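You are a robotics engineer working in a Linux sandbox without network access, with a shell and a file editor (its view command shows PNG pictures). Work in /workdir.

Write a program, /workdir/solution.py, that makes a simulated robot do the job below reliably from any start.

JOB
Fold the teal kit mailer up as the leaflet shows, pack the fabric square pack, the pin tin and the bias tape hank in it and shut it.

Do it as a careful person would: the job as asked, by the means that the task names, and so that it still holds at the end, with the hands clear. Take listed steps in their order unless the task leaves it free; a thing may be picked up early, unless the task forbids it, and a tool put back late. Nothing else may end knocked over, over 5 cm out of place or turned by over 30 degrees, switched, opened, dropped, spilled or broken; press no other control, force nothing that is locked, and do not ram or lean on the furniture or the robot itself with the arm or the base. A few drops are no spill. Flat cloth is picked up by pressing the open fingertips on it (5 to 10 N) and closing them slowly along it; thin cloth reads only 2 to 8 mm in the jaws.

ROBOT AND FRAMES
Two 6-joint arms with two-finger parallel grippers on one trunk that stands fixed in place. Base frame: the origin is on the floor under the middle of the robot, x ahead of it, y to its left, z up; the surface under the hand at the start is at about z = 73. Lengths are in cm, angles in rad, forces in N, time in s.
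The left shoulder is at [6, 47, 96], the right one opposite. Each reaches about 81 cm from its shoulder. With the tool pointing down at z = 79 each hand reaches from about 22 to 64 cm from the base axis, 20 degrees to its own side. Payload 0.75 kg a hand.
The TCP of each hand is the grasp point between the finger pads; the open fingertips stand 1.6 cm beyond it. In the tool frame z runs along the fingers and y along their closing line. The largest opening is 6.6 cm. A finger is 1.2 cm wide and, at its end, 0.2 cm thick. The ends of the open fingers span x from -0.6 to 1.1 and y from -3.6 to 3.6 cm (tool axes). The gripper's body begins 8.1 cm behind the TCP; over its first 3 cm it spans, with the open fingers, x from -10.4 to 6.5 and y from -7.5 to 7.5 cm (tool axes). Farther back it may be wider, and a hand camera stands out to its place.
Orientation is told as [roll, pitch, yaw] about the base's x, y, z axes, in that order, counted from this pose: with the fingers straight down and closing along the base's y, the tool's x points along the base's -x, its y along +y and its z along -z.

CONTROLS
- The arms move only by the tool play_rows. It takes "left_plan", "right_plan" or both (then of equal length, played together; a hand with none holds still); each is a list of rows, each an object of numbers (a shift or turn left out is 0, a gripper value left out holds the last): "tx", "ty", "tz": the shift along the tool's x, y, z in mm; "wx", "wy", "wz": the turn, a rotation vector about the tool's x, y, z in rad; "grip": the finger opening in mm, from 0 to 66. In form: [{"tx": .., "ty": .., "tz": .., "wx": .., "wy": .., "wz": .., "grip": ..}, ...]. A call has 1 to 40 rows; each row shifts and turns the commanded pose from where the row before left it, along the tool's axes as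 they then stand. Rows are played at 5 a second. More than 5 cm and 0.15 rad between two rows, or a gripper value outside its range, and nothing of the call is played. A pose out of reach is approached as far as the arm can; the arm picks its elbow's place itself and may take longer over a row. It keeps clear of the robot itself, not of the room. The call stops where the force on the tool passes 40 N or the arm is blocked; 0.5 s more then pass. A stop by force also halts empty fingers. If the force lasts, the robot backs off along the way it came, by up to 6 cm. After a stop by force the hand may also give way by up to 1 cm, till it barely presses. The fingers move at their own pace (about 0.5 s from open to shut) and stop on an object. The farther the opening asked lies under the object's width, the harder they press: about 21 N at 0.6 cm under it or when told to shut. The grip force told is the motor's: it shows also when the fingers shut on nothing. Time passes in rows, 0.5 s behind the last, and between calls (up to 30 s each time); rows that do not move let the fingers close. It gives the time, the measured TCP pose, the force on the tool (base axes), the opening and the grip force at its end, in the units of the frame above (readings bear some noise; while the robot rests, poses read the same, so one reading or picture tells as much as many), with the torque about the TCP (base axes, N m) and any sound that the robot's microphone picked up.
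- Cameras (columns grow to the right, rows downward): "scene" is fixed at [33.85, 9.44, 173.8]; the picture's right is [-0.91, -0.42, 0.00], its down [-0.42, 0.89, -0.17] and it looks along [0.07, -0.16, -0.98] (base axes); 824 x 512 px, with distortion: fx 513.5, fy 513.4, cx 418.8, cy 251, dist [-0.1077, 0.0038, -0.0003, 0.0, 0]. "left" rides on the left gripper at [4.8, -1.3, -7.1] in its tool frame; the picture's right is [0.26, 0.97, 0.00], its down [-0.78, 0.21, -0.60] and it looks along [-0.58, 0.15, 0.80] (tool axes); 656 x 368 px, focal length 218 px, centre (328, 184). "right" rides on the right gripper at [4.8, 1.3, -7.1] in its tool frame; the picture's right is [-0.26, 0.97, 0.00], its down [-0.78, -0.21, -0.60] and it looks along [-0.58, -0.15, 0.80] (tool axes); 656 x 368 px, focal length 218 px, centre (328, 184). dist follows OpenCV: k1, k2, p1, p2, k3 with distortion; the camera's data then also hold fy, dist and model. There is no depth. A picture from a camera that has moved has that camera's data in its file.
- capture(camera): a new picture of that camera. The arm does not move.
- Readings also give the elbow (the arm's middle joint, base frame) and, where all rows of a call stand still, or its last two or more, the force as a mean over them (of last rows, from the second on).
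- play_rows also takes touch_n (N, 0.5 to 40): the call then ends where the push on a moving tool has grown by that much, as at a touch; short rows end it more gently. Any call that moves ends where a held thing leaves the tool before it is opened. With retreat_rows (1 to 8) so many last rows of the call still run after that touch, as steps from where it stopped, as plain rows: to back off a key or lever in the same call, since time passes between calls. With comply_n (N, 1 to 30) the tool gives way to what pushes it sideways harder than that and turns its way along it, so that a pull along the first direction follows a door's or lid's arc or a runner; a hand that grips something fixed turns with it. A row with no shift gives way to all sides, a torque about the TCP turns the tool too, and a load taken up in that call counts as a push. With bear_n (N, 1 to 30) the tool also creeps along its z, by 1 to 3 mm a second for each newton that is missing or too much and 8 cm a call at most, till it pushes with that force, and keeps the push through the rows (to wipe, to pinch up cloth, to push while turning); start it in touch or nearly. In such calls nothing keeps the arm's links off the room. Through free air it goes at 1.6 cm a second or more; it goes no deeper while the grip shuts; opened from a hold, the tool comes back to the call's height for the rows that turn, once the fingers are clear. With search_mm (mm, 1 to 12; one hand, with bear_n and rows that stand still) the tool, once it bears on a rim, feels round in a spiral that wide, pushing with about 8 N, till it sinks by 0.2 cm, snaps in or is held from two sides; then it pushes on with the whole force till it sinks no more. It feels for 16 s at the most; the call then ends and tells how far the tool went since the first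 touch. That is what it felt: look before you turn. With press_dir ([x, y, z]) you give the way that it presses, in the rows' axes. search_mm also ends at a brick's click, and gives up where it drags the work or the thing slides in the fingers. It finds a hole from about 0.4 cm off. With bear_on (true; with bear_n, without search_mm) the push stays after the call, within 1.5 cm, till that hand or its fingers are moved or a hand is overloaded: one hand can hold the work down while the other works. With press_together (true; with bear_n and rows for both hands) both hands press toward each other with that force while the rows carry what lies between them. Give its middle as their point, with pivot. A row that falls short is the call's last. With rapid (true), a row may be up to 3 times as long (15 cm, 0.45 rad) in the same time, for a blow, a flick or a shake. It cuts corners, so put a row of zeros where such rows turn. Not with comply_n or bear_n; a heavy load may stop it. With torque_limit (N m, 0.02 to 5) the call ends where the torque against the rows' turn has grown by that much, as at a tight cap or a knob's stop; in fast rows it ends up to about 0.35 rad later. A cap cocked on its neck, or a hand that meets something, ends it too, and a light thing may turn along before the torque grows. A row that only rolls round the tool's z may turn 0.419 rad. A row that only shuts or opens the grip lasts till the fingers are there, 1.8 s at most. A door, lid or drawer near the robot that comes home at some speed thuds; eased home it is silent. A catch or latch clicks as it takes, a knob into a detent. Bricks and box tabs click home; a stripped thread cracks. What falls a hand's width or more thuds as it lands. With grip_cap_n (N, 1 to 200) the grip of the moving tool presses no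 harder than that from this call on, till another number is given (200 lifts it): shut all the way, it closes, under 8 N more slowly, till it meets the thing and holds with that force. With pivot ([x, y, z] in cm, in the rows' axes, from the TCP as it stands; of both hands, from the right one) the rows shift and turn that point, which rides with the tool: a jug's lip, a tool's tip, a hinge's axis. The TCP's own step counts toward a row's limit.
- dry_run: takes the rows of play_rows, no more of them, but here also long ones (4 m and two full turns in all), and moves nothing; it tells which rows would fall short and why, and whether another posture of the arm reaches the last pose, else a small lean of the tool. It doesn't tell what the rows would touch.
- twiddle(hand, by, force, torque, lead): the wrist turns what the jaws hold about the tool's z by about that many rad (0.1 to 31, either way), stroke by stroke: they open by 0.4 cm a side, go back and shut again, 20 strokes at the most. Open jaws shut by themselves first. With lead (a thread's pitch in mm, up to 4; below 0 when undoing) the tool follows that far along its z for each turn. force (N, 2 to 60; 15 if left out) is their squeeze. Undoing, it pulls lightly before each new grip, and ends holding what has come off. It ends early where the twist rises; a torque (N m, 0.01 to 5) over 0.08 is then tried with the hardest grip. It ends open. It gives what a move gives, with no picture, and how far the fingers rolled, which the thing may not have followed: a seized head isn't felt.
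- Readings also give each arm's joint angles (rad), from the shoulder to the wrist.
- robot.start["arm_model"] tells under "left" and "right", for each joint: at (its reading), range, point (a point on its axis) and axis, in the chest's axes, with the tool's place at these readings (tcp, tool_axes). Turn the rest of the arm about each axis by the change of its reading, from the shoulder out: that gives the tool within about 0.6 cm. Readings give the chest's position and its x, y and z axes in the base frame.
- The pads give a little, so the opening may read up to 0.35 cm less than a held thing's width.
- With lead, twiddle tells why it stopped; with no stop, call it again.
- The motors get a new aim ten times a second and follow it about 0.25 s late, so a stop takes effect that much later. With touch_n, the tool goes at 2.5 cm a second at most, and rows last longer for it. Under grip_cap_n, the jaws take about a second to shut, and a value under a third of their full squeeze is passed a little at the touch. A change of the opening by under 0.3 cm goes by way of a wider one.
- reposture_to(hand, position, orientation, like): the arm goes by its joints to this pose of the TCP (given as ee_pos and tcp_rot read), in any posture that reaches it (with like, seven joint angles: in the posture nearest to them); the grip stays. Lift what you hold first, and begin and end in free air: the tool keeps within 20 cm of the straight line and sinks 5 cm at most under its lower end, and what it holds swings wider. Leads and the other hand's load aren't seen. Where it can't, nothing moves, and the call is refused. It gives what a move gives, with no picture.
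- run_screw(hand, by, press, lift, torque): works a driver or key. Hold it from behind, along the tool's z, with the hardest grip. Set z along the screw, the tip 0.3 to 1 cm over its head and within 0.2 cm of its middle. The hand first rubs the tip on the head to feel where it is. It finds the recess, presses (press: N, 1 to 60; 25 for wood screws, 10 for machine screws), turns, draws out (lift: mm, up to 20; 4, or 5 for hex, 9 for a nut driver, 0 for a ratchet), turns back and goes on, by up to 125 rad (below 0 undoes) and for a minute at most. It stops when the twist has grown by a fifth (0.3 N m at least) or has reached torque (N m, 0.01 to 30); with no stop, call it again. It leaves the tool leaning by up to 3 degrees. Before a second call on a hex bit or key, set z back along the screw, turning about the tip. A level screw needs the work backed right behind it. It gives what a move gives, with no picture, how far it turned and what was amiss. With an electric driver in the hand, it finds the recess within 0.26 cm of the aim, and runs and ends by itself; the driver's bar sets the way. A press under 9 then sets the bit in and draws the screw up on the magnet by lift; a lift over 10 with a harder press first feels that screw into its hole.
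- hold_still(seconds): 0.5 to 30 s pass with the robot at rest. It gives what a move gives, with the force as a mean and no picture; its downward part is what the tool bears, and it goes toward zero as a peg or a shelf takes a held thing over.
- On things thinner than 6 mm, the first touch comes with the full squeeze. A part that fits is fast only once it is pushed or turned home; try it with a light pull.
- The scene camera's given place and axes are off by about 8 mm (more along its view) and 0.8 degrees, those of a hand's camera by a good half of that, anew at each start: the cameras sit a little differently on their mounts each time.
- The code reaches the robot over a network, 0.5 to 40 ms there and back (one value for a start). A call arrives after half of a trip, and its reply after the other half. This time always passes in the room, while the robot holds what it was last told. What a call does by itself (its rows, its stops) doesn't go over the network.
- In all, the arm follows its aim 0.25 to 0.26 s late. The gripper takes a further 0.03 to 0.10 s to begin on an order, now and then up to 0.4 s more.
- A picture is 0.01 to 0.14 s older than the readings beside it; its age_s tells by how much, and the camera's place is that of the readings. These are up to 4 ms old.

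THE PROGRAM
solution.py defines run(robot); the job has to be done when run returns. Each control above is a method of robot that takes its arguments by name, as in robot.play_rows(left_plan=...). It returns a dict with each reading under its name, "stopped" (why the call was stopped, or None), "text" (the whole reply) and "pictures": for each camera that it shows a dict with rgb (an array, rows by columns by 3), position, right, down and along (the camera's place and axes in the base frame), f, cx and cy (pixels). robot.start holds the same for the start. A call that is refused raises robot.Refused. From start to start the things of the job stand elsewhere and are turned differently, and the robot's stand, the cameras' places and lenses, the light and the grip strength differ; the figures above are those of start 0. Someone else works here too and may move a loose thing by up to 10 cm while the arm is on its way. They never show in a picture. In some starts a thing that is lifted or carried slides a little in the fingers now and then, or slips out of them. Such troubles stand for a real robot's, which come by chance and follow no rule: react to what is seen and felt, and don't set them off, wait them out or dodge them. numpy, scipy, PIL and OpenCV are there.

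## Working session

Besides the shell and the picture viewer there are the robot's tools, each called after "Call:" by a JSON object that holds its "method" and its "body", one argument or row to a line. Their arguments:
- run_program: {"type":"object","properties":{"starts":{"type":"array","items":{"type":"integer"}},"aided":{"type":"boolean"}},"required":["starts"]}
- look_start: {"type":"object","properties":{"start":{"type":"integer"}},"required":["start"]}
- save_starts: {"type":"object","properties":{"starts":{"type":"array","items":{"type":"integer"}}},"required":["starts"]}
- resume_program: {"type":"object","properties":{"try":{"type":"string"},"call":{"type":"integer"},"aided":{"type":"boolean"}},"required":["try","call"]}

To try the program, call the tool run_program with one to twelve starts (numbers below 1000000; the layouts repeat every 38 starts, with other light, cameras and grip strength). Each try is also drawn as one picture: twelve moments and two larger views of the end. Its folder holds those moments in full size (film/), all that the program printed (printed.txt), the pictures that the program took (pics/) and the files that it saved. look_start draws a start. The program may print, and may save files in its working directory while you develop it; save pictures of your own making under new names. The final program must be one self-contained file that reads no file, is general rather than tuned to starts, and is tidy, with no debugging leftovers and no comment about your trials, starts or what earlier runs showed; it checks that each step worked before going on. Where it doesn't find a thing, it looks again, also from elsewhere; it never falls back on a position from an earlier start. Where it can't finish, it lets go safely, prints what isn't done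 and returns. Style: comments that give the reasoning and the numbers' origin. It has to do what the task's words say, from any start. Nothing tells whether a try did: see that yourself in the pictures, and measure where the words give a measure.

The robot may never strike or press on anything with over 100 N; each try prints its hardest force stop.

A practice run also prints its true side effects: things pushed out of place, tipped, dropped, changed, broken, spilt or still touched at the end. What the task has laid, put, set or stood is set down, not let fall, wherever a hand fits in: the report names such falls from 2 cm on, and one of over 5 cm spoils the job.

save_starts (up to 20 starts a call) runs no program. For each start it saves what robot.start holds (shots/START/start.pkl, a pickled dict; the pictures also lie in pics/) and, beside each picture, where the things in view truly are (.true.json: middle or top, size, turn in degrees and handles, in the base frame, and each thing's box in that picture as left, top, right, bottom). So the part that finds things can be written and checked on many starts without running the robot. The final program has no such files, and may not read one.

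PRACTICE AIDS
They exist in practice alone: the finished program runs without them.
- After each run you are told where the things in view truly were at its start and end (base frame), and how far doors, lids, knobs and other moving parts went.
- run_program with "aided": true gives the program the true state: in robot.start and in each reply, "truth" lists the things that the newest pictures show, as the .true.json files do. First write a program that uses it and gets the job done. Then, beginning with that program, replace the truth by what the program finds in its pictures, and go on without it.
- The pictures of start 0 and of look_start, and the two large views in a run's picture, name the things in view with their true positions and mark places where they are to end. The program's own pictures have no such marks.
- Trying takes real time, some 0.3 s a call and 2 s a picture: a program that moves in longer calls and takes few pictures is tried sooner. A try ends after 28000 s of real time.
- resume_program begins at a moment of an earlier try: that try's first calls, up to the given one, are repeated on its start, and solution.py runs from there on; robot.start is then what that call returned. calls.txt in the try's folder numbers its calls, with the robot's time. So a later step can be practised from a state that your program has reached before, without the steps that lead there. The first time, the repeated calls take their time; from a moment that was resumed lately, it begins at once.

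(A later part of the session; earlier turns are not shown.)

```bash
cd /workdir && cat src/i_pack.py src/j_shut.py
```

```text
# ---------------------------------------------------------------- packing

TABLE_MIDDLE, TABLE_HALF = vec(45, -12, TABLE_Z), (38, 62)  # the part of the room that is searched
FLOOR = .35      # the tray's floor and the mailer's base lie about this high over the table
GRASP = .3       # how far over that floor the fingertips take an item: low, as the items are only 1.6 cm high


@dataclass
class Item:
    name: str
    colour: str
    size: tuple          # length, width and height
    level: float         # the height at which its colour shows: the tin's sides are red too
    place: tuple = None  # x, y and yaw of its length, as last seen
    packed: bool = False
    span: tuple = None   # once it is packed, from where to where it lies across the mailer

    def spot(self, tracker, view, frame, half, cell):
        """The patch of its colour that is most like it in size: how far off that is, and x, y and yaw in the frame."""
        found = [(np.inf, None)]
        for points in tracker.patches(view, view.masks[self.colour], frame, half, cell, .6 * self.size[0] - 1):
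            if len(points) * cell ** 2 > 3:  # the hank's two blue ends together cover 12 cm2
                middle, (a, b), yaw = cv2.minAreaRect(np.float32(points))
                miss = abs(max(a, b) - self.size[0]) + abs(min(a, b) - self.size[1])
                found.append((miss, vec(*middle, yaw + 90 * (a < b))))
        return min(found, key=lambda k: k[0])

    def see(self, rig, view, tolerance=1.6):
        """Look for it in a picture: near its last place if that is a hand's picture, else all over the table."""
        near = view.name in SIDES and self.place is not None
        middle, half = (vec(*self.place[:2], TABLE_Z), (16, 16)) if near else (TABLE_MIDDLE, TABLE_HALF)
        miss, place = self.spot(rig.tracker, view, (middle + (FLOOR + self.level) * Z, np.eye(3)), half, .1 if near else .15)
        if miss < tolerance:
            self.place = place + (*middle[:2], 0)
            rig.things[self.name] = Block.around(self.corners(), 0, 0, 2.1, loose=True)
        return miss < tolerance

    def corners(self):
        half = vec(*self.size[:2], 0) / 2
        return put(self.place[None], half * [(1, 1, 0), (1, -1, 0), (-1, -1, 0), (-1, 1, 0)])[0]

    def check_packed(self, rig):
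        """It counts as packed with its middle well inside the walls, which stand at u = 5.5 and v = 8.4."""
        origin, basis = rig.tracker.frame()
        u, v, _ = ((self.corners() - origin) @ basis).T
        self.packed, self.span = abs(u.mean()) < 4 and abs(v.mean()) < 7, (v.min(), v.max())
        if self.packed:
            del rig.things[self.name]


def find(rig, item):
    for number, view in enumerate(rig.lookouts()):
        if item.see(rig, view, 1.6 + .5 * number):  # one that is half hidden, or lies on its side, does in the end
            return
        item.place = None
    raise Setback(f'the {item.name} is not to be seen')


def map_room(rig, view, items):
    """Mark what else stands on the table, from a picture of the scene camera."""
    tracker, frame = rig.tracker, (TABLE_MIDDLE, np.eye(3))
    if all([item.see(rig, view) for item in items if not item.packed]) and not any(item.packed for item in items):
        # The tray is of clear plastic and hardly shows. Its rim runs 2.6 cm outside the items.
        rig.things['tray'] = Block.around(np.vstack([item.corners() for item in items]), 2.6, 0, 1.3, loose=True)
    yellow = tracker.patches(view, view.masks['yellow'], frame, TABLE_HALF, .4, .4)
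    for number, points in enumerate(points for points in yellow if len(points) * .4 ** 2 > 80):
        rig.things[f'envelope {number}'] = Block.around(points + TABLE_MIDDLE[:2], .3, 0, 3.6, loose=True)  # with its flap
    # Teal that lies wholly beyond the blank is printed on the leaflet, from 5 cm over its foot on. It leans far back.
    placed = tracker.placed()
    teal = [np.c_[points, np.zeros(len(points))] + TABLE_MIDDLE
            for points in tracker.patches(view, view.votes > 0, frame, TABLE_HALF, .4, .4)]
    printed = [points for points in teal if len(points) > 60 and points[:, 0].min() > tracker.pose()[0] + 20
               and panel_distances(placed, points).min() > 3]
    if printed and 'leaflet' not in rig.things:
        (x, right, _), left = np.vstack(printed).min(0), np.vstack(printed)[:, 1].max()
        for name, foot, height in (('leaflet', x - 5, 4), ('leaflet top', x + 2, 16)):
            rig.things[name] = Block((foot + 20, (left + right) / 2, TABLE_Z), (20, (left - right) / 2 + 6, height))


def choose_grasp(rig, item, sides):
    """The hand and waypoint (base frame) that take an item across its width, and the hand's lean along it.
    In the mailer the hand must lean about 16 degrees toward its mount, so it best takes the item that way too.
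    Leaning across lifts one fingertip, so little of that is allowed. The right hand spares sliding the mailer."""
    opening, options = min(OPEN, item.size[1] + 1.9), []
    quarters = range(0, 360, 90 if item.size[0] == item.size[1] else 180)
    blocks, placed = [block for name, block in rig.things.items() if name != item.name], rig.tracker.placed()
    for side, quarter, lean, across in product(sides, quarters, range(1, 37, 5), range(-10, 11, 5)):
        axes = turn(Z, item.place[2] + quarter) @ attitude(0, lean, across)
        way = Way((*item.place[:2], TABLE_Z + FLOOR + GRASP + .35 * opening * sind(abs(across))), axes, opening)
        body = arm_spheres(side, way.tcp(), axes, opening)
        body = body[body[:, 5] == 0]
        lack = max(overreach(side, way.tcp(), axes).max() + .5, (body[:, 3] - clearance(blocks, body[:, :3])).max() + 1, 0)
        hindered = max((body[:, 3] + 1 - panel_distances(placed, body[:, :3])).max(), 0)
        options.append((lack + .2 * hindered + .02 * abs(lean - 16) + .05 * abs(across) + .7 * (side == 'left'), side, way, lean))
    return min(options, key=lambda option: option[0])[1:]


def slot_way(item, items, lean):
    """Where to set an item down, and how far to the right of that to lower it, clear of its neighbour.
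    The items go side by side from the left, a finger's thickness apart, and leave 1 cm along the walls for the
    wings. The camera is toward the lid. Near a side wall the hand leans to the middle, as the fingers thicken."""
    half = item.size[1] / 2
    limit = 7.1 - half
    places = np.arange(limit, -limit - .05, -.1)
    costs = -.1 * places
    for low, high in (other.span for other in items if other.packed):
        costs += np.maximum(np.minimum(places - low, high - places) + half + .5, 0)
    v = places[costs.argmin()]
    across = np.interp(v, (-limit, 2 - limit, limit - 2, limit), (-14, 0, 0, 14))
    axes = turn(Z, 180) @ attitude(0, np.clip(lean, 12, 22), across)
    return Way((.8, v, CARD + GRASP + .1 + half * sind(abs(across))), axes, SHUT), np.clip(v + limit + .3, 0, .9)


def pick(rig, side, item, way, lean):
    """Take an item, aiming by the hand's own camera. Returns the grasp that was used and its lean."""
    for _ in range(4):
        rig.reach(side, rig.local(drawn_back(way, 6)))
        before = item.place
        if not item.see(rig, rig.view(side), 2.5):
            raise Setback(f'the {item.name} is not where it was')
        _, way, lean = choose_grasp(rig, item, [side])
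        if np.linalg.norm((item.place - before)[:2]) < 1.2 and rig.wrist_turn(side, rig.local(way))[1] < .3:
            break
    rig.move(side, drawn_back(way, 4), drawn_back(way, 2.2), frame=BASE, step=1.5, free=True)
    rig.move(side, way, frame=BASE, step=.7)
    rig.move(side, *[way.but(grip=SHUT)] * 4, frame=BASE)
    if not 1 < rig.width(side) < item.size[1] + .8:
        raise Setback(f'the {side} hand has no hold of the {item.name}')
    del rig.things[item.name]
    rig.arms[side].load = item.size[0] / 2
    return way, lean


def slid(rig, side, item, lean):
    """The item's middle in the tool's frame. It may have slid along the pads."""
    tcp, axes = rig.arms[side].pose()
    basis = axes @ attitude(0, lean).T
    miss, place = item.spot(rig.tracker, rig.view(side), (tcp + axes @ TIP + (item.level - GRASP) * basis[:, 2], basis), (7, 5), .08)
    return TIP + (axes.T @ basis[:, 0] * place[0] if miss < 1.5 else 0)


def pack(rig, item, items):
    """Carry one item from wherever it lies into the mailer and set it down on the base."""
    release(rig)
    find(rig, item)
    item.check_packed(rig)
    if item.packed:
        return
    side, way, lean = choose_grasp(rig, item, SIDES)
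    body = arm_spheres(side, way.tcp(), way.axes, way.grip)[:-3]
    down = slot_way(item, items, lean)[0]
    arrange(rig, [(side, down), (side, shifted(down, 0, 0, 9))], blocks=[Block.around(body, 3, 5, 30)])
    release(rig)
    way, lean = pick(rig, side, item, way, lean)
    arm, width = rig.arms[side], rig.width(side)

    def check_held():
        if rig.width(side) < width - 1:
            raise Setback(f'the {item.name} has slipped out')

    try:
        rig.move(side, shifted(way.but(grip=SHUT), 0, 0, 6), frame=BASE, step=1.5, free=True)
        check_held()
        # Round the lid, whose wings stand out to v = 13.6, and in over the walls, which are 6.75 high.
        (down, aside), (u, v, _) = slot_way(item, items, lean), rig.where(side)[0]
        via = [vec(along, np.sign(v) * out, 10) for along, out in ((14, 22), (4, 23), (-2, 17)) if along < u]
        rig.reach(side, shifted(down, -.8, -aside, 9), via=via)
        check_held()
        rig.look(side)
        down = down.but(at=slid(rig, side, item, lean))
        rig.move(side, shifted(down, 0, -aside, 7.5), shifted(down, 0, -aside, 2.2), step=1.2, free=True)
        rig.move(side, shifted(down, 0, -aside, .4), shifted(down, 0, 0, .2), down.but(push=-2 * Z), step=.5)
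    except Setback:
        if rig.width(side) > width - 1:  # still held: put it back
            rig.reach(side, rig.local(shifted(way.but(grip=SHUT), 0, 0, 6)))
            rig.move(side, way.but(grip=SHUT), frame=BASE, step=1)
        raise
    finally:
        arm.load = 0.
    loose = down.but(grip=width + .8)  # barely open, not to shove the neighbour
    rig.move(side, *[loose] * 4, drawn_back(loose, 2), shifted(loose, -.8, -.25 * down.point[1], 9), step=1, free=True)
    item.place = vec(*(arm.pose()[0][:2]), 0)
    if item.see(rig, rig.view(side), 2.5):
        item.check_packed(rig)


# ---------------------------------------------------------------- shutting the lid

HALF_DOWN = 45  # at this angle of the lid its wings are inside the side walls, and the tuck flap is still free
AJAR = 22       # where it springs back to from there


def over_wing(rig, side, wing, lid, grip=SHUT, back=0.):
    """A wing pinched from its far edge. As it turns in, the hand leans, so that the two hands' rails stay apart."""
    s, folds = SIDES[side], {'lid': lid, f'{side} wing': wing}
    lean = np.interp(wing, (50, 95), (0, 10))
    point, axes = spot(rig, f'{side} wing', (19, s * 11.6, -max(grip - 1, 0) / 2), folds)
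    local = turn(Y, lean) @ turn(Z, s * 20) @ np.array([[0, 0, -1.], [s, 0, 0], [0, -s, 0]])
    return drawn_back(Way(point, axes @ local, grip, finger(s, max(grip, CARD + 2 * sind(lean)))), back)


def beside_tuck(rig, lid, tuck, grip=SHUT, out=0.):
    """The tuck flap pinched from the right."""
    point, axes = spot(rig, 'tuck', (26.7, -6.4 - out, CARD / 2), {'lid': lid, 'tuck': tuck})
    return Way(point, axes @ turn(Z, -10) @ np.array([[1., 0, 0], [0, 0, 1], [0, -1, 0]]), grip)


def astride(rig, lid, tuck, depth, room):
    """One fingertip this deep down the tuck flap's outer face, the other with this much room over the lid."""
    folds, grip = {'lid': lid, 'tuck': tuck}, 5.4
    front, axes = spot(rig, 'tuck', (23.05 + depth, -1, 0), folds)
    rear = np.array([spot(rig, 'lid', (u, -1, -room), folds)[0] for u in np.arange(16, 23, .1)]) - front
    rear = rear[np.abs(np.linalg.norm(rear, axis=1) - grip).argmin()]
    lean = max(18, np.degrees(np.arctan2(rear[2], rear[0])))
    return Way(front, attitude(90, -lean, -8), grip, finger(1, grip),
               np.interp(tuck, (50, 90), (0, 3)) * axes[:, 2] - 3 * (room == 0) * Z)


def on_top(rig, lid, lean, press=0, gap=0):
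    """The rear fingertip on the middle of the lid."""
    return Way(spot(rig, 'lid', (17.8, -1, -gap), {'lid': lid})[0], attitude(90, -lean, -8), WIDE, finger(-1, WIDE), -press * Z)


def turn_wings_in(rig):
    """Each hand turns a wing in, and both bring the lid half down. It springs back to about 20 degrees.
    By then the side walls have caught the wings' slanting edges, and they steer them from there on."""
    def both(*rows):
        rig.play({side: [over_wing(rig, side, *row) for row in rows] for side in SIDES}, step=1.2)

    angle = rig.tracker.angle
    tuck_ways = (beside_tuck(rig, AJAR, 0, 3, 8), beside_tuck(rig, 58, 0), beside_tuck(rig, HALF_DOWN, 97),
                 astride(rig, 47, 53, 4.3, .7), astride(rig, 50, 108, 3.8, .3), astride(rig, 71, 103, 3, 0), on_top(rig, 90, -6))
    wing_rows = ((0, 0, 4, 3), (45, 0), (94, 0), (92, HALF_DOWN), (82, AJAR, 2.2, 5))
    arrange(rig, [('left', hold_way(rig, 'left', 'rim')), *(('right', way) for way in tuck_ways),
                  *((side, over_wing(rig, side, *row)) for side in SIDES for row in wing_rows)])
    release(rig)
    for side in SIDES:
        rig.reach(side, over_wing(rig, side, angle(f'{side} wing'), angle('lid'), 4, 6), make_room=side == 'left')
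        rig.look(side)
    lid, wings = angle('lid'), {side: angle(f'{side} wing') for side in SIDES}
    rig.play({side: [over_wing(rig, side, wings[side], lid, *row) for row in ((4, 5), (4,), (2,), (), ())]
              for side in SIDES}, step=1.2)
    for side in SIDES:
        check_pinch(rig, side, 'wing')
    both(*((wing, lid) for wing in between(max(wings.values()) + 10, 94, 12)))
    foresee(rig, {'lid': AJAR, 'left wing': 81, 'right wing': 81}, {'lid': 6, 'left wing': 55, 'right wing': 55})
    for lid in between(lid, HALF_DOWN, 10)[1:]:
        both((94 if lid < HALF_DOWN else 92, lid))
    rig.wait(15)
    both((90, 35), (87, AJAR + 3), *[(84, AJAR + 2, 2.2)] * 6)
    both((82, AJAR + 2, 2.2, 5))
    rig.look('scene', *SIDES)


def bend_tuck(rig):
    """Pinch the tuck flap from the side, set the lid's crease so that the lid stays half down, and overbend the flap."""
    angle, way = rig.tracker.angle, partial(beside_tuck, rig)
    rig.park('right')
    hold(rig, {'left': 'rim'})
    rig.reach('right', way(angle('lid'), angle('tuck'), 3, 10), way(angle('lid'), angle('tuck'), 3, 4))
    rig.look('right')
    lid, tuck = angle('lid'), angle('tuck')
    rig.move('right', way(lid, tuck, 3, 2), free=True)
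    rig.move('right', *(way(lid, tuck, grip) for grip in (3, 1.5, SHUT, SHUT, SHUT)), step=1.2)
    check_pinch(rig, 'right', 'tuck flap')
    rig.tracker.expect({'left wing': 89, 'right wing': 89}, 3)
    foresee(rig, {'lid': 47, 'tuck': 54})
    rig.move('right', *(way(lid, tuck) for lid in between(lid, 58, 5)), step=1)  # beyond 58 degrees it would stay too low
    rig.wait(5)
    rig.move('right', *(way(lid, max(tuck, least)) for lid, least in ((53, 12), (48, 25), (46, 40), (45, 55))), step=1.2)
    rig.move('right', *(way(HALF_DOWN, bent) for bent in (70, 85, 97)), step=1.2)
    rig.wait(5)
    rig.move('right', way(46, 80), way(47, 56), *[way(47, 52, 1.5)] * 5, way(47, 52, 1.5, 4), way(47, 52, 4.5, 11),
             step=1.2, free=True)
    rig.look('right')


def tuck_in(rig):
    """Astride the lid's edge, one fingertip folds the tuck flap under while the other steers the lid down behind
    the front wall. Then that fingertip presses the lid home, where the flap's friction keeps it."""
    angle, way = rig.tracker.angle, partial(astride, rig)
    hold(rig, {'left': 'rim'})
    if angle('lid') < 64:
        start = drawn_back(way(angle('lid'), angle('tuck'), 4.3, .7), 3)
        rig.travel('right', shifted(start, 0, -18, 2), start)
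        rig.look('right')
        lid, tuck = angle('lid'), angle('tuck')
        foresee(rig, {'lid': 70, 'tuck': 99}, {'lid': 70, 'tuck': 35})
        rig.creep('right', [way(*row) for row in (
            (lid, tuck, 4.3, .7), (lid, max(tuck, 66), 4.3, .7), (lid + 1, 80, 4.2, .7), (lid + 2, 94, 4, .6),
            (lid + 3, 108, 3.8, .3), (max(56, lid + 4), 109, 3.5, 0), (max(61, lid + 5), 108, 3.3, 0),
            (66, 106, 3.1, 0), (71, 103, 3, 0))])
    else:
        rig.reach('right', on_top(rig, angle('lid'), 15, gap=3))
    rig.outcomes = [{'lid': 90, 'tuck': 88}, {'lid': 76, 'tuck': 98}, {'lid': 74, 'tuck': 30}, {'lid': 50, 'tuck': 55}]
    rig.creep('right', [on_top(rig, *row) for row in ((71, 15, 3), (73, 5, 3), (78, -3, 3), (84, -6, 4), (90, -6, 6), (90, -6, 12))])
    rig.wait(10)
    # The fingertip's height tells the lid's angle better than the pictures do.
    felt = 90 - np.degrees((rig.where('right', finger(-1, WIDE), meant=False)[0][2] - 6.6) / 5.8)
    rig.move('right', on_top(rig, 90, -6, gap=4), Way((-7, -12, 16), attitude(70, 0, -25), WIDE), free=True)
    rig.look('scene', 'right', 'left')
    rig.tracker.expect({'lid': min(felt, angle('lid'))}, 2)


def shut(rig):
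    angle = rig.tracker.angle
    if min(angle('left wing'), angle('right wing')) < 70 and angle('lid') < 30:
        turn_wings_in(rig)
    elif angle('tuck') < 45:
        bend_tuck(rig)
    else:
        tuck_in(rig)
```

```bash
cd /workdir && cat src/k_main.py src/x_dev.py build.py an/lg.py an/mont.py an/ov.py an/edit.py; sed -n '/^def lift/,/^def swing_lid/p' src_080/h_fold.py
```

```text
# ---------------------------------------------------------------- the job

TRIES = 8


def find_mailer(rig):
    for view in rig.lookouts():
        for _ in range(2):  # the silhouette of upright panels changes with the place
            rig.tracker.search_pose(view, np.arange(-80, 61, 4))
        if rig.fit([view], 0):
            return
    raise Setback('the mailer is not to be seen')


def calibrate(rig):
    """Each hand views the flat blank from four unlike attitudes, which tells the tracker its joints' errors."""
    middle = rig.tracker.frame()[0]
    for side, s in SIDES.items():
        for offset, (yaw, du, dv) in (((2, 12, 11), (0, 0, 35)), ((6, 10, 7), (70, 0, 10)),
                                      ((4, 14, 6), (-80, -10, 35)), ((3, 14, 6), (0, 15, 0))):
            way = Way(middle + vec(*offset) * (1, s, 1), attitude(s * yaw, du, s * dv), OPEN)
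            while overreach(side, way.tcp(), way.axes)[-1] > -.5:
                way = shifted(way, *unit((shoulder(side) - way.point) * (1, 1, 0)))
            rig.travel(side, rig.local(way))
            rig.look(side, slip=0)
        rig.park(side)


def survey(rig, items):
    find_mailer(rig)
    rig.nearest = max(24, rig.tracker.pose()[0] - 7.5)  # the table's edge leaves that much room in front of the blank
    calibrate(rig)
    map_room(rig, rig.view('scene'), items)
    rig.calibrated = True


def back_off(rig):
    """Open both hands and draw them back along their fingers."""
    for side in sorted(SIDES, key=lambda side: rig.arms[side].hold is not None):
        try:
            rig.arms[side].relax()
            rig.move(side, Way(rig.where(side)[0]), grip_cap_n=200)
            let_go(rig, side)
        except Setback:  # the way back is barred, so go up
            with suppress(Setback):
                rig.move(side, Way(rig.where(side)[0] + 6 * Z, grip=4.))


def recover(rig, items):
    """After a setback, find everything anew. If the mailer hasn't moved, a doubt about its place was groundless."""
    before, rig.wary = rig.tracker.pose(), True
    if rig.outcomes:  # the move may have been cut short half-way
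        rig.outcomes.append({name: (angle + rig.tracker.angle(name)) / 2 for name, angle in rig.outcomes[0].items()})
    back_off(rig)
    find_mailer(rig)
    rig.wary = np.abs(rig.tracker.pose() - before) @ (1, 1, .2) > 1.5
    map_room(rig, rig.view('scene'), items)


def job(rig, items):
    """The steps in the leaflet's order: what each is for, how to tell that it is done, and how to do it.
    The inner walls are eased up first, while there is room beside them; they would later lie under the ears."""
    def bent(name, least):
        return lambda: rig.tracker.angle(name) > least

    def folded(side):
        roll = Roll(rig, side)
        return [(f'raise the {side} flap', bent(f'{side} outer', 35), roll.raise_flap),
                (f'crease the {side} flap', bent(f'{side} top', 35), roll.crease),
                (f'lock the {side} wall', bent(f'{side} inner', 95), roll.close)]

    def lifted(name):
        return f'lift the {name} panel', bent(name, 26), partial(lift, rig, name)

    return [('find the mailer', lambda: rig.calibrated, partial(survey, rig, items)),
            *map(lifted, ('left inner', 'right inner', 'right wing')),
            ('lift the back wall', bent('back', 22), partial(swing_lid, rig, 78, 5)),
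            lifted('front'),
            ('stand the back wall up', bent('back', 76), partial(swing_lid, rig, 146, 20)),
            ('stand the front wall up', bent('front', 77), partial(stand_front_wall, rig)),
            *((f'fold the {side} {wall} ear in', bent(f'{side} {wall} ear', 55), partial(fold_ear, rig, side, wall))
              for side in SIDES for wall in ('back', 'front')),
            *folded('right'), *folded('left'),
            *((f'pack the {item.name}', lambda item=item: item.packed, partial(pack, rig, item, items)) for item in items),
            ('shut the lid', lambda: bent('lid', 84)() and bent('tuck', 70)(), partial(shut, rig))]


def attempt(rig, items, done, action):
    """Try one step till it is seen to be done. Returns whether it is."""
    upset = False
    for _ in range(TRIES):
        try:
            if upset:
                recover(rig, items)
            upset = False
            if not done():
                action()
            if done():
                rig.wary = True
                return True
        except (Setback, rig.robot.Refused) as setback:
            print('Setback:', setback)
            upset = True
    return False


def make_items():
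    return [Item('fabric square pack', 'yellow', (5.1, 5.1, 1.7), 1.7),
            Item('pin tin', 'red', (6.6, 4, 1.6), 1.),
            Item('bias tape hank', 'blue', (7.8, 3.8, 1.6), 1.6)]


def finish(rig):
    for side in SIDES:
        try:
            release(rig)
            rig.park(side)
        except (Setback, rig.robot.Refused):
            back_off(rig)


def run(robot):
    rig, items = Rig(robot), make_items()
    steps = job(rig, items)
    for number, (_, done, action) in enumerate(steps):
        if not attempt(rig, items, done, action):
            back_off(rig)
            print('Not done:', '; '.join(step[0] for step in steps[number:]))
            break
    else:
        print('The mailer is folded, packed and shut.')
    finish(rig)


# ================= development only
import pickle, base64, zlib, sys, time, traceback
np.set_printoptions(precision=2, suppress=True, linewidth=200)
LOG = open('log.txt', 'w')
def log(*a): print(*a, file=LOG, flush=True)
def abbr(n): return ''.join(w[0] for w in n.split()).upper()
def short(n): return n.replace('teal kit mailer', '').strip().replace('lid wing', 'wing').replace('outer wall', 'outer').replace('inner wall', 'inner').replace('wall top', 'top').replace(' wall', '').replace('tuck flap', 'tuck')
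def fm(v, n=1): return ','.join(f'{k:.{n}f}' for k in v)
def caller():
    f = sys._getframe(2)
    while f.f_code.co_name in ('move', 'creep', 'play', 'send', 'both', 'look', 'fit', 'view', '<listcomp>', 'travel', 'reach'): f = f.f_back
    return f'{f.f_code.co_name}:{f.f_lineno}'
class Counter:
    def __init__(s, robot): s.r = robot; s.n = 0; s.start = robot.start; s.Refused = robot.Refused
    def __getattr__(s, k):
        def f(**kw):
            r = getattr(s.r, k)(**kw); s.n += 1; return r
        return f
class Dev(Rig):
    def __init__(s, robot):
        robot.start.setdefault('pictures', {}); super().__init__(Counter(robot)); s.last_tr = {}; s.fits = []; s.saved = {}; s.flags = []; s.seen = []
    def save(s, number, items):
        d = (s.robot.n, number, s.tracker.state, s.tracker.cov.astype(np.float32), {h: {k: v for k, v in a.__dict__.items() if k != 'tracker'} for h, a in s.arms.items()},
             {k: b.__dict__ for k, b in s.things.items()}, {k: getattr(s, k) for k in ('nearest', 'outcomes', 'calibrated', 'wary', 'clicks', 'whites')} | {'free': s.tracker.free}, [(i.place, i.packed, i.span) for i in items])
        s.saved[s.robot.n] = (s.reply['t'], base64.b64encode(zlib.compress(pickle.dumps(d))).decode())
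    def load(s, text, items):
        s.robot.n, number, s.tracker.state, cov, arms, things, extra, its = pickle.loads(zlib.decompress(base64.b64decode(text)))
        s.tracker.cov = cov.astype(float) + 1e-7 * np.eye(len(cov))
        for h in SIDES: s.arms[h].__dict__.update(arms[h])
        for k, d in things.items(): s.things[k] = Block((0, 0, 0), (0, 0, 0)); s.things[k].__dict__.update(d)
        s.__dict__.update(extra); s.tracker.free = extra.get('free', s.tracker.free)
        for i, k in zip(items, its): i.place, i.packed, i.span = (*k, (0, 0))[:3]
        return number
    def dump(s):
        pickle.dump(s.saved, open('marks.pkl', 'wb')); pickle.dump((s.fits, s.seen), open('fits.pkl', 'wb')); pickle.dump(s.whites, open('whites.pkl', 'wb'))
    def truth(s, r):
        o = {}
        for t in r.get('truth') or []:
            n = short(t['name'])
            if 'now' in t: o[n] = t['now']
            elif n == '': o['box'] = vec(*t['centre'][:2], (t['yaw'] + 270) % 360 - 180, t['centre'][2] - 73.1, t['tilt'])
            elif n in ('pin tin', 'bias tape hank', 'fabric square pack'): o[n] = vec(*t['centre'], t['yaw'], t['tilt'])
        return o
    def tr(s, r):
        o = ''
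        for n, x in s.truth(r).items():
            d = np.abs(x - s.last_tr.get(n, 0))
            if n == 'box':
                if (d * [1, 1, .15, 1, .15]).max() > .16: o += f'|{fm(x)}| '; s.last_tr[n] = x
            elif np.ndim(x):
                if (d * [1, 1, 1, .1, .1]).max() > .3: o += f'{abbr(n)}<{fm(x)}> '; s.last_tr[n] = x
            elif d > 1.5: o += f'{abbr(n)}={x:.0f} '; s.last_tr[n] = x
        return o
    def take(s, r):
        super().take(r)
        s.notes = [l[:140] for l in r['text'].split('\n') if not any(k in l for k in ('ee_pos', 'tcp_rot', 'ft_force', 'moment', 'grip_w', 'finger_f', 'joint angles', 'joints allow', 'elbow:', 'chest', 'mean force', 'stops so far')) and not l.startswith('t: ')]
        s.pending = getattr(s, 'pending', []) + s.notes
        return r
    def play(s, paths, *a, **kw):
        try: super().play(paths, *a, **kw)
        finally:
            r = s.reply; B = s.tracker.frame()[1]; notes, s.pending = getattr(s, 'pending', []), []
            for h, w in paths.items():
                log(s.robot.n, caller(), h[0], fm(s.where(h, w[-1].at, False)[0]), 'e', fm(B.T @ s.arms[h].error()), 'F', fm(B.T @ vec(*r[h + '_ft_force']), 0), f"g{r[h + '_grip_width']:.2f}", *(['H', fm(B.T @ vec(*r[OTHER[h] + '_ft_force']), 0)] if s.arms[OTHER[h]].push.any() else []), *notes, s.tr(r))
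                if any('reach' in n for n in notes): s.flags.append(f'{s.robot.n}reach')
                notes = []
    def view(s, cam):
        r = s.robot.capture(camera=cam); v = View(cam, {**s.reply, **r}, s.whites[cam], cam in SIDES and s.arms[cam].push.any())
        v.n, v.truth = s.robot.n, s.truth(r); v.rec = (v.n, cam, {k: x for k, x in v.data.items() if k != 'rgb'}, v.joints, v.loaded, v.truth)
        s.seen.append((v.rec, s.tracker.state.copy(), caller())); return v
    def fit(s, views, slip):
        T = s.tracker; outcomes = s.outcomes; s.fits.append(([v.rec for v in views], T.state.copy(), T.cov.astype(np.float32), outcomes, slip, caller()))
        ok = super().fit(views, slip); tr = {}
        for v in views: tr.update(v.truth)
        off = {p.name: T.angle(p.name) - tr[p.name] for p in PANELS[1:] if p.name in tr and abs(T.angle(p.name) - tr[p.name]) > 3}
        e = T.pose() - tr['box'][:3] if 'box' in tr else np.zeros(3)
        log(s.robot.n, caller(), 'LOOK', *[v.name[0] + '(%.2f,%.2f)' % T.agreement(v) for v in views], 'ok' if ok else 'MISPLACED', fm(T.pose()), 'err', fm(e), *[f'{abbr(n)}:{T.angle(n):.0f}/{tr[n]:.0f}' for n in off], *[f'[{abbr(n)}={T.angle(n):.0f}]' for n in (outcomes or [{}])[0]], s.tr({'truth': None}))
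        if CHEAT and ok:
            for n, d in off.items():
                if abs(d) > CHEAT: T.expect({n: tr[n]}, 2); s.flags.append(f'{s.robot.n}{abbr(n)}{d:+.0f}')
        if ok and np.abs(e[:2]).max() > 1.3: s.flags.append(f'{s.robot.n}pose{fm(e)}')
        return ok
_attempt = attempt
def run(robot):
    rig, items = Dev(robot), make_items(); first = 0
    for t, text in CHECKPOINTS:
        if abs(t - robot.start['t']) < .3 and t > 0: first = rig.load(text, items)
    steps = job(rig, items); line = ''
    try:
        for number, (name, done, action) in list(enumerate(steps))[first:LAST]:
            rig.save(number, items); log('==', name, 'call', rig.robot.n, 't', rig.reply['t']); count = [0]
            def counted(): count[0] += 1; log('-- try', count[0], 'call', rig.robot.n); rig.save(number, items); action()
            ok = attempt(rig, items, done, counted)
            line += f" {number}{'x%d' % count[0] if count[0] != 1 else ''}{'(' + ' '.join(rig.flags[:4]) + ')' if rig.flags else ''}"; rig.flags = []
            if not ok: back_off(rig); line += ' NOT DONE ' + name; break
        else: rig.save(number + 1, items); line += ' DONE'
        finish(rig)
    except Exception: line += traceback.format_exc()[-600:]
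    finally: rig.dump(); print(line)
"""build.py [cheat=N] [last=N] [RUN/CALL ...] | final"""
import sys,glob,pickle
src=''.join(open(f).read() for f in sorted(glob.glob('/workdir/src/[a-w]_*.py')))
if 'final' not in sys.argv:
    o=dict(a.split('=') for a in sys.argv[1:] if '=' in a); cps=[]
    for a in sys.argv[1:]:
        if '/' in a:
            r,c=a.split('/'); cps.append(pickle.load(open(glob.glob(f'/workdir/runs/{r}*')[0]+'/marks.pkl','rb'))[int(c)])
    src+=f"CHEAT, LAST = {o.get('cheat',0)}, {o.get('last',99)}\nCHECKPOINTS = {cps!r}\n"+open('/workdir/src/x_dev.py').read()
compile(src,'s','exec'); open('/workdir/solution.py','w').write(src)
"""lg.py RUN [from to] : condensed log"""
import sys,glob,re
f=glob.glob(f'/workdir/runs/{sys.argv[1]}')[0]+'/log.txt'
a,b=(int(sys.argv[2]),int(sys.argv[3])) if len(sys.argv)>3 else (None,None)
last=0
for l in open(f):
    l=l.rstrip(); m=re.match(r'(\d+) ',l)
    if m: last=int(m[1])
    l=l.replace('the force on the tool passed its limit at 40 N (the readings are from after the stop); the commanded','40N').replace('out of reach, approached as far as the arm can','OOR').replace('; the commanded pose is now the measured one','')
    if a is not None:
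        if a<=last<=b and not re.match(r'\d+ (park|back_off)',l): print(l[:230])
    elif l.startswith('==') or (l.startswith('--') and 'try 1' not in l) or any(k in l for k in ('MISPL','stopped','OOR')) or ('carry' in l and 'LOOK' in l): print(l[:200])
"""mont.py RUN call[:cam] ... -> tmp/a.png ; pictures by dev call number"""
import sys,glob,pickle,cv2,numpy as np,os
def pics(run):
    d=glob.glob(f'/workdir/runs/{run}')[0]
    fits,seen=pickle.load(open(d+'/fits.pkl','rb'))
    ps=sorted(glob.glob(d+'/pics/*.png'),key=lambda p:int(os.path.basename(p).split('_')[0]))
    ps=ps[-len(seen):]
    return fits,seen,{s[0][0]:p for p,s in zip(ps,seen)}
if __name__=='__main__':
    fits,seen,P=pics(sys.argv[1]); ims=[]
    for a in sys.argv[2:]:
        n=min(P,key=lambda k:abs(k-int(a))); im=cv2.resize(cv2.imread(P[n]),(656,380)); cv2.putText(im,f'{n} '+os.path.basename(P[n]),(5,20),0,.6,(0,0,255),2); ims.append(im)
    if len(ims)%2: ims.append(0*ims[0])
    cv2.imwrite('/workdir/tmp/a.png',np.vstack([np.hstack(ims[i:i+2]) for i in range(0,len(ims),2)]))
"""ov.py RUN call... : pictures of the fit ending at that call, with the truth's outline (yellow) and the fitted (red)"""
from lib import *
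from mont import pics
import glob
def mkview(rec,P,white=None):
    n,cam,data,joints,loaded,truth=rec
    d=dict(data); d['rgb']=cv2.imread(P[n])[...,::-1].copy()
    reply={'pictures':{cam:d}}
    if joints is not None:
        q=joints*[-1,1,1,-1,1,-1] if cam=='left' else joints
        reply[cam+'_joint angles']=[q[0],q[1],0,*q[2:]]
    v=View(cam,reply,white[cam],loaded) if white else View(cam,reply,loaded); v.truth=truth; v.n=n; return v
def draw(im,T,v,state,col):
    pose=T.camera(v,state)[:2]
    for c in T.outlines(state):
        px,dp=v.pixels(pose,np.linspace(c,np.roll(c,1,0),40).reshape(-1,3))
        for p in px[dp>1]:
            if abs(p).max()<3000: im[max(0,min(im.shape[0]-1,int(p[1]+.5))),max(0,min(im.shape[1]-1,int(p[0]+.5)))]=col
if __name__=='__main__':
    fits,seen,P=pics(sys.argv[1]); ims=[]
    for a in sys.argv[2:]:
        recs,state,cov,outcomes,slip,who=min(fits,key=lambda f:abs(f[0][-1][0]-int(a)))
        T=Tracker(); T.state=state.copy()
        for rec in recs:
            v=mkview(rec,P); im=cv2.imread(P[rec[0]])
            if v.name=='scene':
                c=v.pixels(T.camera(v)[:2],T.frame()[0][None])[0][0].astype(int); im=im[max(0,c[1]-95):c[1]+95,max(0,c[0]-164):c[0]+164]
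            ims.append(cv2.resize(im,(656,380)))
    if len(ims)%2: ims.append(0*ims[0])
    cv2.imwrite('/workdir/tmp/a.png',np.vstack([np.hstack(ims[i:i+2]) for i in range(0,len(ims),2)]))
def edit(p,*pairs):
    p='/workdir/src/'+p; s=open(p).read()
    for a,b in pairs:
        assert s.count(a)==1,(s.count(a),a)
        s=s.replace(a,b)
    open(p,'w').write(s)
def lift(rig, name):
    """Raise a panel that lies flat or nearly so. One fingertip presses just behind the crease, the other finger
    closes on the panel's cut edge, and the hand tilts about the crease. Friction takes the edge along."""
    (along, pose, width, tilt), side = LIFTS[name], 'right'
    panel, start, upright = PANELS[INDEX[name]], rig.tracker.angle(name), attitude(*pose)
    ajar = start > 10
    setback = min(.4, (OPEN - width * cosd(start)) / 2 - .05)
    span = width * cosd(start) + setback + .15 * ajar
    # On a flat panel the outer tip must reach down to the table; an edge that is ajar stands higher on its pad.
    level = 0. if ajar else -np.degrees(CARD / span)
    point = panel.hinge + along * np.abs(panel.axis) - setback * panel.outward + (CARD / 2 + tip_drop(upright)) * Z
    inner, opening = -np.sign(upright[:, 1] @ panel.outward), min(OPEN, span + .5)
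    down = Way(point, turn(panel.axis, level) @ upright, opening, finger(inner, opening))
    arrange(rig, [(side, down.but(axes=turn(panel.axis, angle) @ upright)) for angle in between(level, tilt, 9)])
    release(rig)
    rig.reach(side, drawn_back(down, 2 + width * sind(start)))
    rig.look(side)
    rig.move(side, drawn_back(down, .8), free=True)
    rig.look(side, slip=.1)
    rig.move(side, drawn_back(down, .5), free=True)
    rig.move(side, down, down.but(push=-16 * Z), step=.4)
    for cap in (9, 12, 15):  # the tips' own friction may stall the jaws short of the edge
        rig.move(side, *[down.but(push=-16 * Z, grip=SHUT)] * 5, grip_cap_n=cap + 3 * ajar)
        if rig.width(side) < span + .1:
            break
    at = finger(inner, rig.width(side))
    pivot, back = rig.where(side, at)[0], rest_after(start + tilt) - start + 5
    if rig.width(side) > span - 1:  # narrower, the finger has missed the edge
        foresee(rig, {name: start + 16})
        rig.move(side, *[Way(pivot, turn(panel.axis, angle) @ upright, SHUT, at, -16 * Z)
                         for angle in (*between(level, tilt, 5), *between(tilt, back, 10))], grip_cap_n=9 + 3 * ajar)
    end = Way(pivot, rig.where(side)[1], OPEN, finger(inner, OPEN))
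    rig.move(side, drawn_back(end, .3), drawn_back(end, .3), drawn_back(end, 5), grip_cap_n=200, free=True)
    rig.look('scene', side)


def swing_lid(rig, peak, seconds):
```

```bash
cd /workdir && for s in 0 13 18 2 22 33 5 12 16 1 30 37; do echo "#### $s"; grep -E "lift:|^== lift|^-- try" runs/081_start$s/log.txt | awk '/^== lift/{p=1} /lift:/{print} /^== lift/{print}' | grep -v LOOK | awk 'NR<400' | cut -c1-120 | grep -E "^==|lift:(5[0-9][0-9]|[0-9]+) " | head -0; grep -E "^==|^-- try" runs/081_start$s/log.txt | awk '/^==/{if(n)printf "%s x%d; ", n, c; n=$2" "$3" "$4" "$5; c=0} /^--/{c++} END{printf "%s x%d\n", n, c}' | tr ';' '\n' | grep -v "x1$" | tr '\n' ';'; echo; done; python an/lg.py 081_start12 0 200 | grep -v "^[0-9]* calib" | head -120
```

```text
#### 0
 lift the left inner x2; lift the right inner x2; lift the right wing x3; lift the front panel x2; shut the lid call x3;
#### 13
 lift the left inner x2; lift the right inner x2; lift the right wing x2; lift the front panel x2; pack the pin tin x2; shut the lid call x4;
#### 18
 lift the left inner x2; lift the right inner x3; lift the right wing x2; lift the front panel x2; shut the lid call x3;
#### 2
 lift the left inner x3; lift the right inner x2; lift the right wing x2; lift the front panel x2; shut the lid call x7;
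#### 22
 lift the left inner x2; lift the right inner x2; lift the right wing x3; lift the front panel x2; shut the lid call x3;
#### 33
 lift the left inner x2; lift the right inner x5; lift the right wing x2; lift the front panel x2; lock the left wall x2; shut the lid call x8;
#### 5
 lift the left inner x2; lift the right inner x2; lift the right wing x4; lift the front panel x2; shut the lid call x8;
#### 12
 lift the left inner x2; lift the right inner x7; lift the right wing x8; lift the front panel x3; lock the right wall x8;
#### 16

#### 1
 lift the left inner x2; lift the right inner x3;
#### 30
 lift the left inner x2; lift the right inner x2;
#### 37

== find the mailer call 0 t 0.0
-- try 1 call 0
3 find_mailer:1766 LOOK s(0.84,0.01) ok 38.4,-11.5,-12.8 err 0.2,0.8,-0.8
== lift the left inner panel call 22 t 54.1
-- try 1 call 22
23 press_on:1065 l -0.0,16.9,3.2 e -0.0,0.1,0.1 F -8,6,3 g6.19
24 press_on:1066 LOOK l(0.97,0.00) ok 38.2,-12.0,-11.7 err 0.0,0.3,0.3
25 press_on:1067 l -0.0,15.9,1.3 e -0.0,0.1,-0.2 F -9,6,4 g6.19
26 press_on:1068 l 0.1,15.4,0.6 e 0.1,0.1,-0.0 F 7,-1,23 g6.19
27 press_on:1065 r -0.1,-17.0,3.3 e -0.1,-0.1,0.1 F -4,-4,4 g6.21 H 5,-1,23
28 press_on:1066 LOOK r(0.97,0.00) ok 38.3,-12.1,-11.8 err 0.1,0.3,0.2
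29 press_on:1067 r 0.0,-15.8,1.4 e 0.0,-0.0,-0.1 F -4,-4,6 g6.21 H 5,-2,24
30 press_on:1068 r 0.0,-15.5,0.6 e 0.0,-0.2,0.1 F 1,-3,26 g6.21 H 4,-1,21
31 carry:1131 l -2.9,9.6,0.7 e 0.3,0.7,0.1 F 3,-1,6 g6.19 H 3,2,15 |38.2,-17.5,2.0,0.1,0.0|
31 carry:1131 r 5.3,-20.0,0.7 e -0.1,0.5,0.1 F 3,2,15 g6.20 H 3,-1,6
34 carry:1134 LOOK s(0.82,0.01) l(0.97,0.00) r(0.96,0.00) ok 38.3,-17.2,3.0 err 0.1,0.3,1.0
35 arrange:1156 l -0.1,15.2,0.6 e 0.5,0.6,0.0 F 1,4,27 g6.21 H -0,4,25
35 arrange:1156 r 0.3,-15.6,0.7 e 0.0,0.5,0.1 F -0,4,25 g6.20 H 1,4,27
36 let_go:1118 l -0.8,17.8,5.7 e -0.1,0.2,0.0 F 7,-9,-5 g6.21 H -2,1,27
37 let_go:1118 r 0.3,-19.2,5.5 e -0.0,-0.0,-0.2 F -2,1,-6 g6.21
39 lift:1217 r 0.0,16.5,2.3 e 0.2,-0.5,0.1 F -12,-18,3 g6.21
40 lift:1218 LOOK r(0.93,0.00) ok 38.2,-17.0,2.6 err -0.0,0.6,-0.4
41 lift:1219 r 0.3,16.6,1.2 e 0.5,-0.3,-0.1 F -12,-19,3 g6.21
42 lift:1220 r -0.1,15.9,0.4 e -0.1,0.2,0.1 F -6,-11,23 g6.24 |38.2,-17.8,3.0,0.1,0.0|
43 lift:1222 r -0.1,15.9,0.5 e -0.1,0.2,0.1 F -4,-8,24 g6.10
44 lift:1227 r 0.0,16.1,0.5 e 0.1,0.3,0.2 F -2,-6,19 g5.78 |38.0,-17.6,2.0,0.1,0.0| LI=30
45 lift:1230 r -0.7,14.0,4.7 e 0.0,0.4,-0.1 F 7,8,-5 g6.58 LI=19
47 lift:1231 LOOK s(0.78,0.01) r(0.96,0.00) ok 37.8,-17.2,2.4 err -0.2,0.5,0.4 [LI=19]
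-- try 2 call 47
48 lift:1217 r -0.9,17.0,4.2 e -0.4,0.2,-0.2 F -8,-16,2 g6.09
49 lift:1218 LOOK r(0.93,0.00) ok 37.8,-17.2,2.4 err -0.2,0.5,0.4
50 lift:1219 r 0.0,16.7,1.4 e 0.1,-0.1,-0.1 F -10,-16,3 g6.09
51 lift:1220 r -0.1,15.7,0.5 e -0.1,0.0,0.1 F -2,-2,19 g6.03 |38.0,-17.9,2.0,0.1,0.0|
52 lift:1222 r -0.0,15.7,0.5 e -0.1,-0.0,0.1 F -2,-3,17 g5.93
53 lift:1227 r -0.1,16.0,0.6 e -0.1,0.1,0.2 F -1,-3,16 g5.24 |37.8,-17.8,2.0,0.1,0.0| LI=40
54 lift:1230 r -0.9,14.3,5.2 e -0.2,0.0,0.1 F 8,10,-4 g6.60 |37.8,-18.0,2.0,0.1,0.0| LI=33
56 lift:1231 LOOK s(0.77,0.01) r(0.96,0.00) ok 37.6,-17.5,2.4 err -0.2,0.5,0.4 [LI=34]
== lift the right inner panel call 56 t 142.4
-- try 1 call 56
57 lift:1217 r -0.0,-16.7,2.3 e -0.0,0.3,0.1 F 1,1,5 g6.60
58 lift:1218 LOOK r(0.97,0.00) ok 37.8,-17.7,2.7 err -0.0,0.3,0.7
59 lift:1219 r 0.1,-16.8,1.4 e 0.1,0.0,0.2 F -7,-0,4 g6.60
60 lift:1220 r 0.4,-16.8,0.5 e 0.3,-1.1,0.2 F 4,-6,30 g6.60
61 lift:1222 r 0.4,-16.8,0.5 e 0.3,-1.1,0.2 F 0,-7,28 g6.54
62 lift:1227 r -0.7,-15.9,-0.9 e -0.7,-0.3,-1.2 F 7,4,-6 g0.02 |37.4,-18.5,2.0,0.0,0.0|
63 lift:1230 r -0.1,-13.1,4.6 e -0.1,0.2,-0.2 F -1,-1,-6 g6.55 |38.1,-15.9,2.0,0.1,0.0|
65 lift:1231 LOOK s(0.83,0.00) r(0.97,0.01) ok 37.9,-15.7,2.3 err -0.2,0.2,0.3 [RI=0]
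-- try 2 call 65
66 lift:1217 r -0.2,-17.2,2.1 e -0.2,-0.2,-0.1 F 2,1,4 g6.55
67 lift:1218 LOOK r(0.97,0.00) ok 38.0,-15.5,2.2 err -0.1,0.4,0.2
68 lift:1219 r 0.1,-16.9,1.1 e 0.1,0.0,-0.1 F -7,-2,4 g6.55
69 lift:1220 r 0.4,-16.7,0.6 e 0.3,-1.0,0.3 F 3,-6,29 g6.61
70 lift:1222 r 0.3,-16.8,0.6 e 0.2,-1.1,0.3 F -4,-8,28 g6.44
71 lift:1227 r -0.4,-15.9,-0.7 e -0.5,-0.2,-1.0 F 6,4,-6 g0.06 |37.9,-16.4,2.0,0.1,0.0|
72 lift:1230 r 0.1,-13.4,5.0 e 0.1,0.1,0.2 F -1,-1,-6 g6.62 |38.4,-14.2,2.0,0.1,0.0|
74 lift:1231 LOOK s(0.83,0.00) r(0.97,0.00) ok 38.2,-14.1,2.1 err -0.2,0.1,0.1 [RI=0]
-- try 3 call 74
75 lift:1217 r -0.0,-17.2,2.3 e -0.0,-0.3,0.1 F 2,1,3 g6.62
76 lift:1218 LOOK r(0.97,0.00) ok 38.3,-13.9,2.0 err -0.1,0.3,-0.0
77 lift:1219 r 0.1,-16.8,1.3 e 0.1,0.1,0.0 F -6,-2,5 g6.62
78 lift:1220 r 0.3,-16.8,0.5 e 0.3,-1.1,0.2 F 3,-6,31 g6.62
79 lift:1222 r 0.3,-16.8,0.5 e 0.2,-1.1,0.2 F -0,-6,28 g6.54
80 lift:1227 r -0.7,-15.7,-0.8 e -0.7,-0.1,-1.1 F 6,5,-3 g0.00 |38.1,-14.8,2.0,0.1,0.0|
81 lift:1230 r -0.1,-13.3,4.6 e -0.1,0.1,-0.2 F -0,-1,-5 g6.56 |38.9,-12.1,2.0,0.1,0.0|
83 lift:1231 LOOK s(0.83,0.00) r(0.97,0.01) ok 38.6,-12.1,1.7 err -0.3,0.0,-0.3 [RI=1]
-- try 4 call 83
84 lift:1217 r -0.1,-17.0,2.4 e -0.1,-0.0,0.2 F 2,2,3 g6.56
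85 lift:1218 LOOK r(0.97,0.00) ok 38.6,-11.9,1.7 err -0.3,0.2,-0.3
86 lift:1219 r 0.1,-16.9,1.3 e 0.1,-0.0,0.1 F -7,-3,4 g6.56
87 lift:1220 r 0.3,-16.7,0.6 e 0.2,-1.0,0.3 F -1,-6,34 g6.63
88 lift:1222 r 0.3,-16.7,0.6 e 0.3,-1.0,0.3 F -1,-6,35 g6.55
89 lift:1227 r -0.6,-15.5,-0.7 e -0.6,0.1,-1.1 F 6,4,-1 g0.00 |38.3,-12.8,1.0,0.0,0.0|
90 lift:1230 r -0.1,-13.3,4.7 e -0.1,0.1,-0.1 F -0,-0,-4 g6.54 |39.3,-10.2,0.0,0.1,0.0|
92 lift:1231 LOOK s(0.83,0.00) r(0.96,0.01) ok 38.9,-10.2,0.7 err -0.4,-0.0,0.7 [RI=-0]
-- try 5 call 92
93 lift:1217 r 0.0,-17.1,1.9 e 0.0,-0.1,-0.2 F 2,2,3 g6.54
94 lift:1218 LOOK r(0.97,0.00) ok 39.0,-10.0,0.5 err -0.3,0.2,0.5
95 lift:1219 r 0.1,-16.7,1.2 e 0.0,0.2,-0.0 F -7,-3,3 g6.54
96 lift:1220 r 0.1,-16.6,0.6 e 0.1,-0.9,0.3 F -3,-7,28 g6.60
97 lift:1222 r 0.2,-16.6,0.6 e 0.2,-0.9,0.4 F -4,-8,30 g6.58
98 lift:1227 r -0.5,-15.9,-0.7 e -0.5,-0.3,-1.0 F 6,7,-4 g0.02 |38.8,-11.0,0.0,0.0,0.0|
99 lift:1230 r 0.1,-13.3,4.9 e 0.1,0.0,0.1 F -1,-1,-4 g6.60 |39.7,-8.5,0.0,0.1,0.0|
101 lift:1231 LOOK s(0.83,0.01) r(0.95,0.00) ok 39.3,-8.5,0.1 err -0.4,0.0,0.1 [RI=-0]
-- try 6 call 101
102 lift:1217 r 0.1,-17.2,2.3 e 0.1,-0.2,0.2 F 2,2,4 g6.60
103 lift:1218 LOOK r(0.97,0.00) ok 39.4,-8.2,-0.1 err -0.3,0.3,-0.1
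104 lift:1219 r -0.1,-16.8,1.3 e -0.1,0.0,0.0 F -5,-4,4 g6.60
105 lift:1220 r 0.2,-16.8,0.6 e 0.1,-1.1,0.4 F -0,-7,38 g6.60
106 lift:1222 r 0.2,-16.4,0.6 e 0.1,-0.7,0.3 F -6,-6,33 g5.73
107 lift:1227 r 0.2,-16.5,0.8 e 0.2,-0.5,0.5 F 1,-1,21 g5.72 RI=31 RT=-2
108 lift:1230 r -0.0,-13.8,4.7 e -0.0,0.0,-0.1 F -1,-0,-5 g6.61 RI=23
110 lift:1231 LOOK s(0.83,0.01) r(0.95,0.00) ok 39.3,-8.3,0.1 err -0.4,0.1,0.1 [RI=23]
-- try 7 call 110
111 lift:1217 r -0.2,-16.9,4.6 e -0.2,-0.1,-0.1 F 2,2,3 g6.01
112 lift:1218 LOOK r(0.95,0.00) ok 39.3,-8.2,-0.0 err -0.4,0.2,-0.0
113 lift:1219 r -0.2,-16.9,1.3 e -0.2,-0.1,-0.1 F -1,-2,3 g6.01
114 lift:1220 r 0.4,-15.5,0.6 e 0.4,0.2,0.3 F 4,0,24 g5.96 |39.8,-7.9,0.0,0.0,0.0| RI=20 RT=1
115 lift:1222 r 0.4,-15.4,0.7 e 0.4,0.3,0.3 F 2,0,24 g5.90
116 lift:1227 r 0.5,-15.6,0.8 e 0.4,0.2,0.4 F 5,4,12 g5.11 RI=41 RT=-1
117 lift:1230 r 0.2,-14.2,5.3 e 0.2,0.1,0.2 F -1,-2,-4 g6.58 RI=34
119 lift:1231 LOOK s(0.84,0.01) r(0.95,0.00) ok 39.4,-7.8,-0.1 err -0.4,0.0,-0.1 [RI=36]
== lift the right wing panel call 119 t 295.1
-- try 1 call 119
120 press_on:1065 r 0.0,-3.0,3.2 e 0.0,0.0,-0.1 F 1,2,4 g6.20
121 press_on:1066 LOOK r(0.99,0.00) ok 39.3,-7.8,0.2 err -0.5,0.0,0.2
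122 press_on:1067 r -0.1,-3.0,1.1 e -0.1,-0.0,-0.2 F -2,-2,3 g6.20
123 press_on:1068 r -0.0,-2.9,0.7 e -0.0,0.1,0.4 F 0,1,20 g6.23 |39.9,-7.7,0.0,0.0,0.0|
124 carry:1131 r -5.9,-14.5,0.7 e 0.1,0.5,0.4 F 2,2,8 g6.28 |35.1,-16.1,2.0,0.0,0.0|
126 carry:1134 LOOK s(0.81,0.00) r(0.98,0.00) ok 34.8,-16.2,2.1 err -0.3,-0.1,0.1
127 arrange:1156 r -1.6,-6.0,0.7 e 0.1,0.5,0.4 F 3,4,21 g6.21
128 carry:1131 r -4.4,-7.7,0.6 e 0.2,0.2,0.3 F -6,-4,9 g6.20 |32.5,-17.8,2.0,0.1,0.0|
130 carry:1134 LOOK s(0.82,0.00) r(0.98,0.00) ok 32.1,-17.8,1.7 err -0.4,-0.0,-0.3
131 arrange:1156 r -1.7,-6.2,0.6 e 0.2,0.2,0.3 F -3,0,25 g6.21
132 let_go:1118 r -1.8,-6.3,6.4 e 0.1,0.0,0.1 F -2,0,-6 g6.22
133 lift:1217 r 18.3,-8.7,2.1 e 0.1,0.0,-0.0 F -10,-4,3 g5.80
134 lift:1218 LOOK r(0.89,0.00) ok 32.1,-17.6,2.3 err -0.4,0.2,0.3
135 lift:1219 r 18.2,-8.5,1.2 e 0.0,0.2,-0.1 F -11,-4,5 g5.81
136 lift:1220 r 18.5,-8.4,0.8 e 0.1,-0.9,0.4 F -0,-3,26 g5.85
137 lift:1222 r 18.5,-8.4,0.8 e 0.1,-0.9,0.4 F -2,-4,27 g5.79
138 lift:1227 r 17.3,-7.0,-0.4 e -1.0,0.5,-0.7 F 7,7,3 g0.00 |31.8,-18.2,0.0,0.1,0.0|
```

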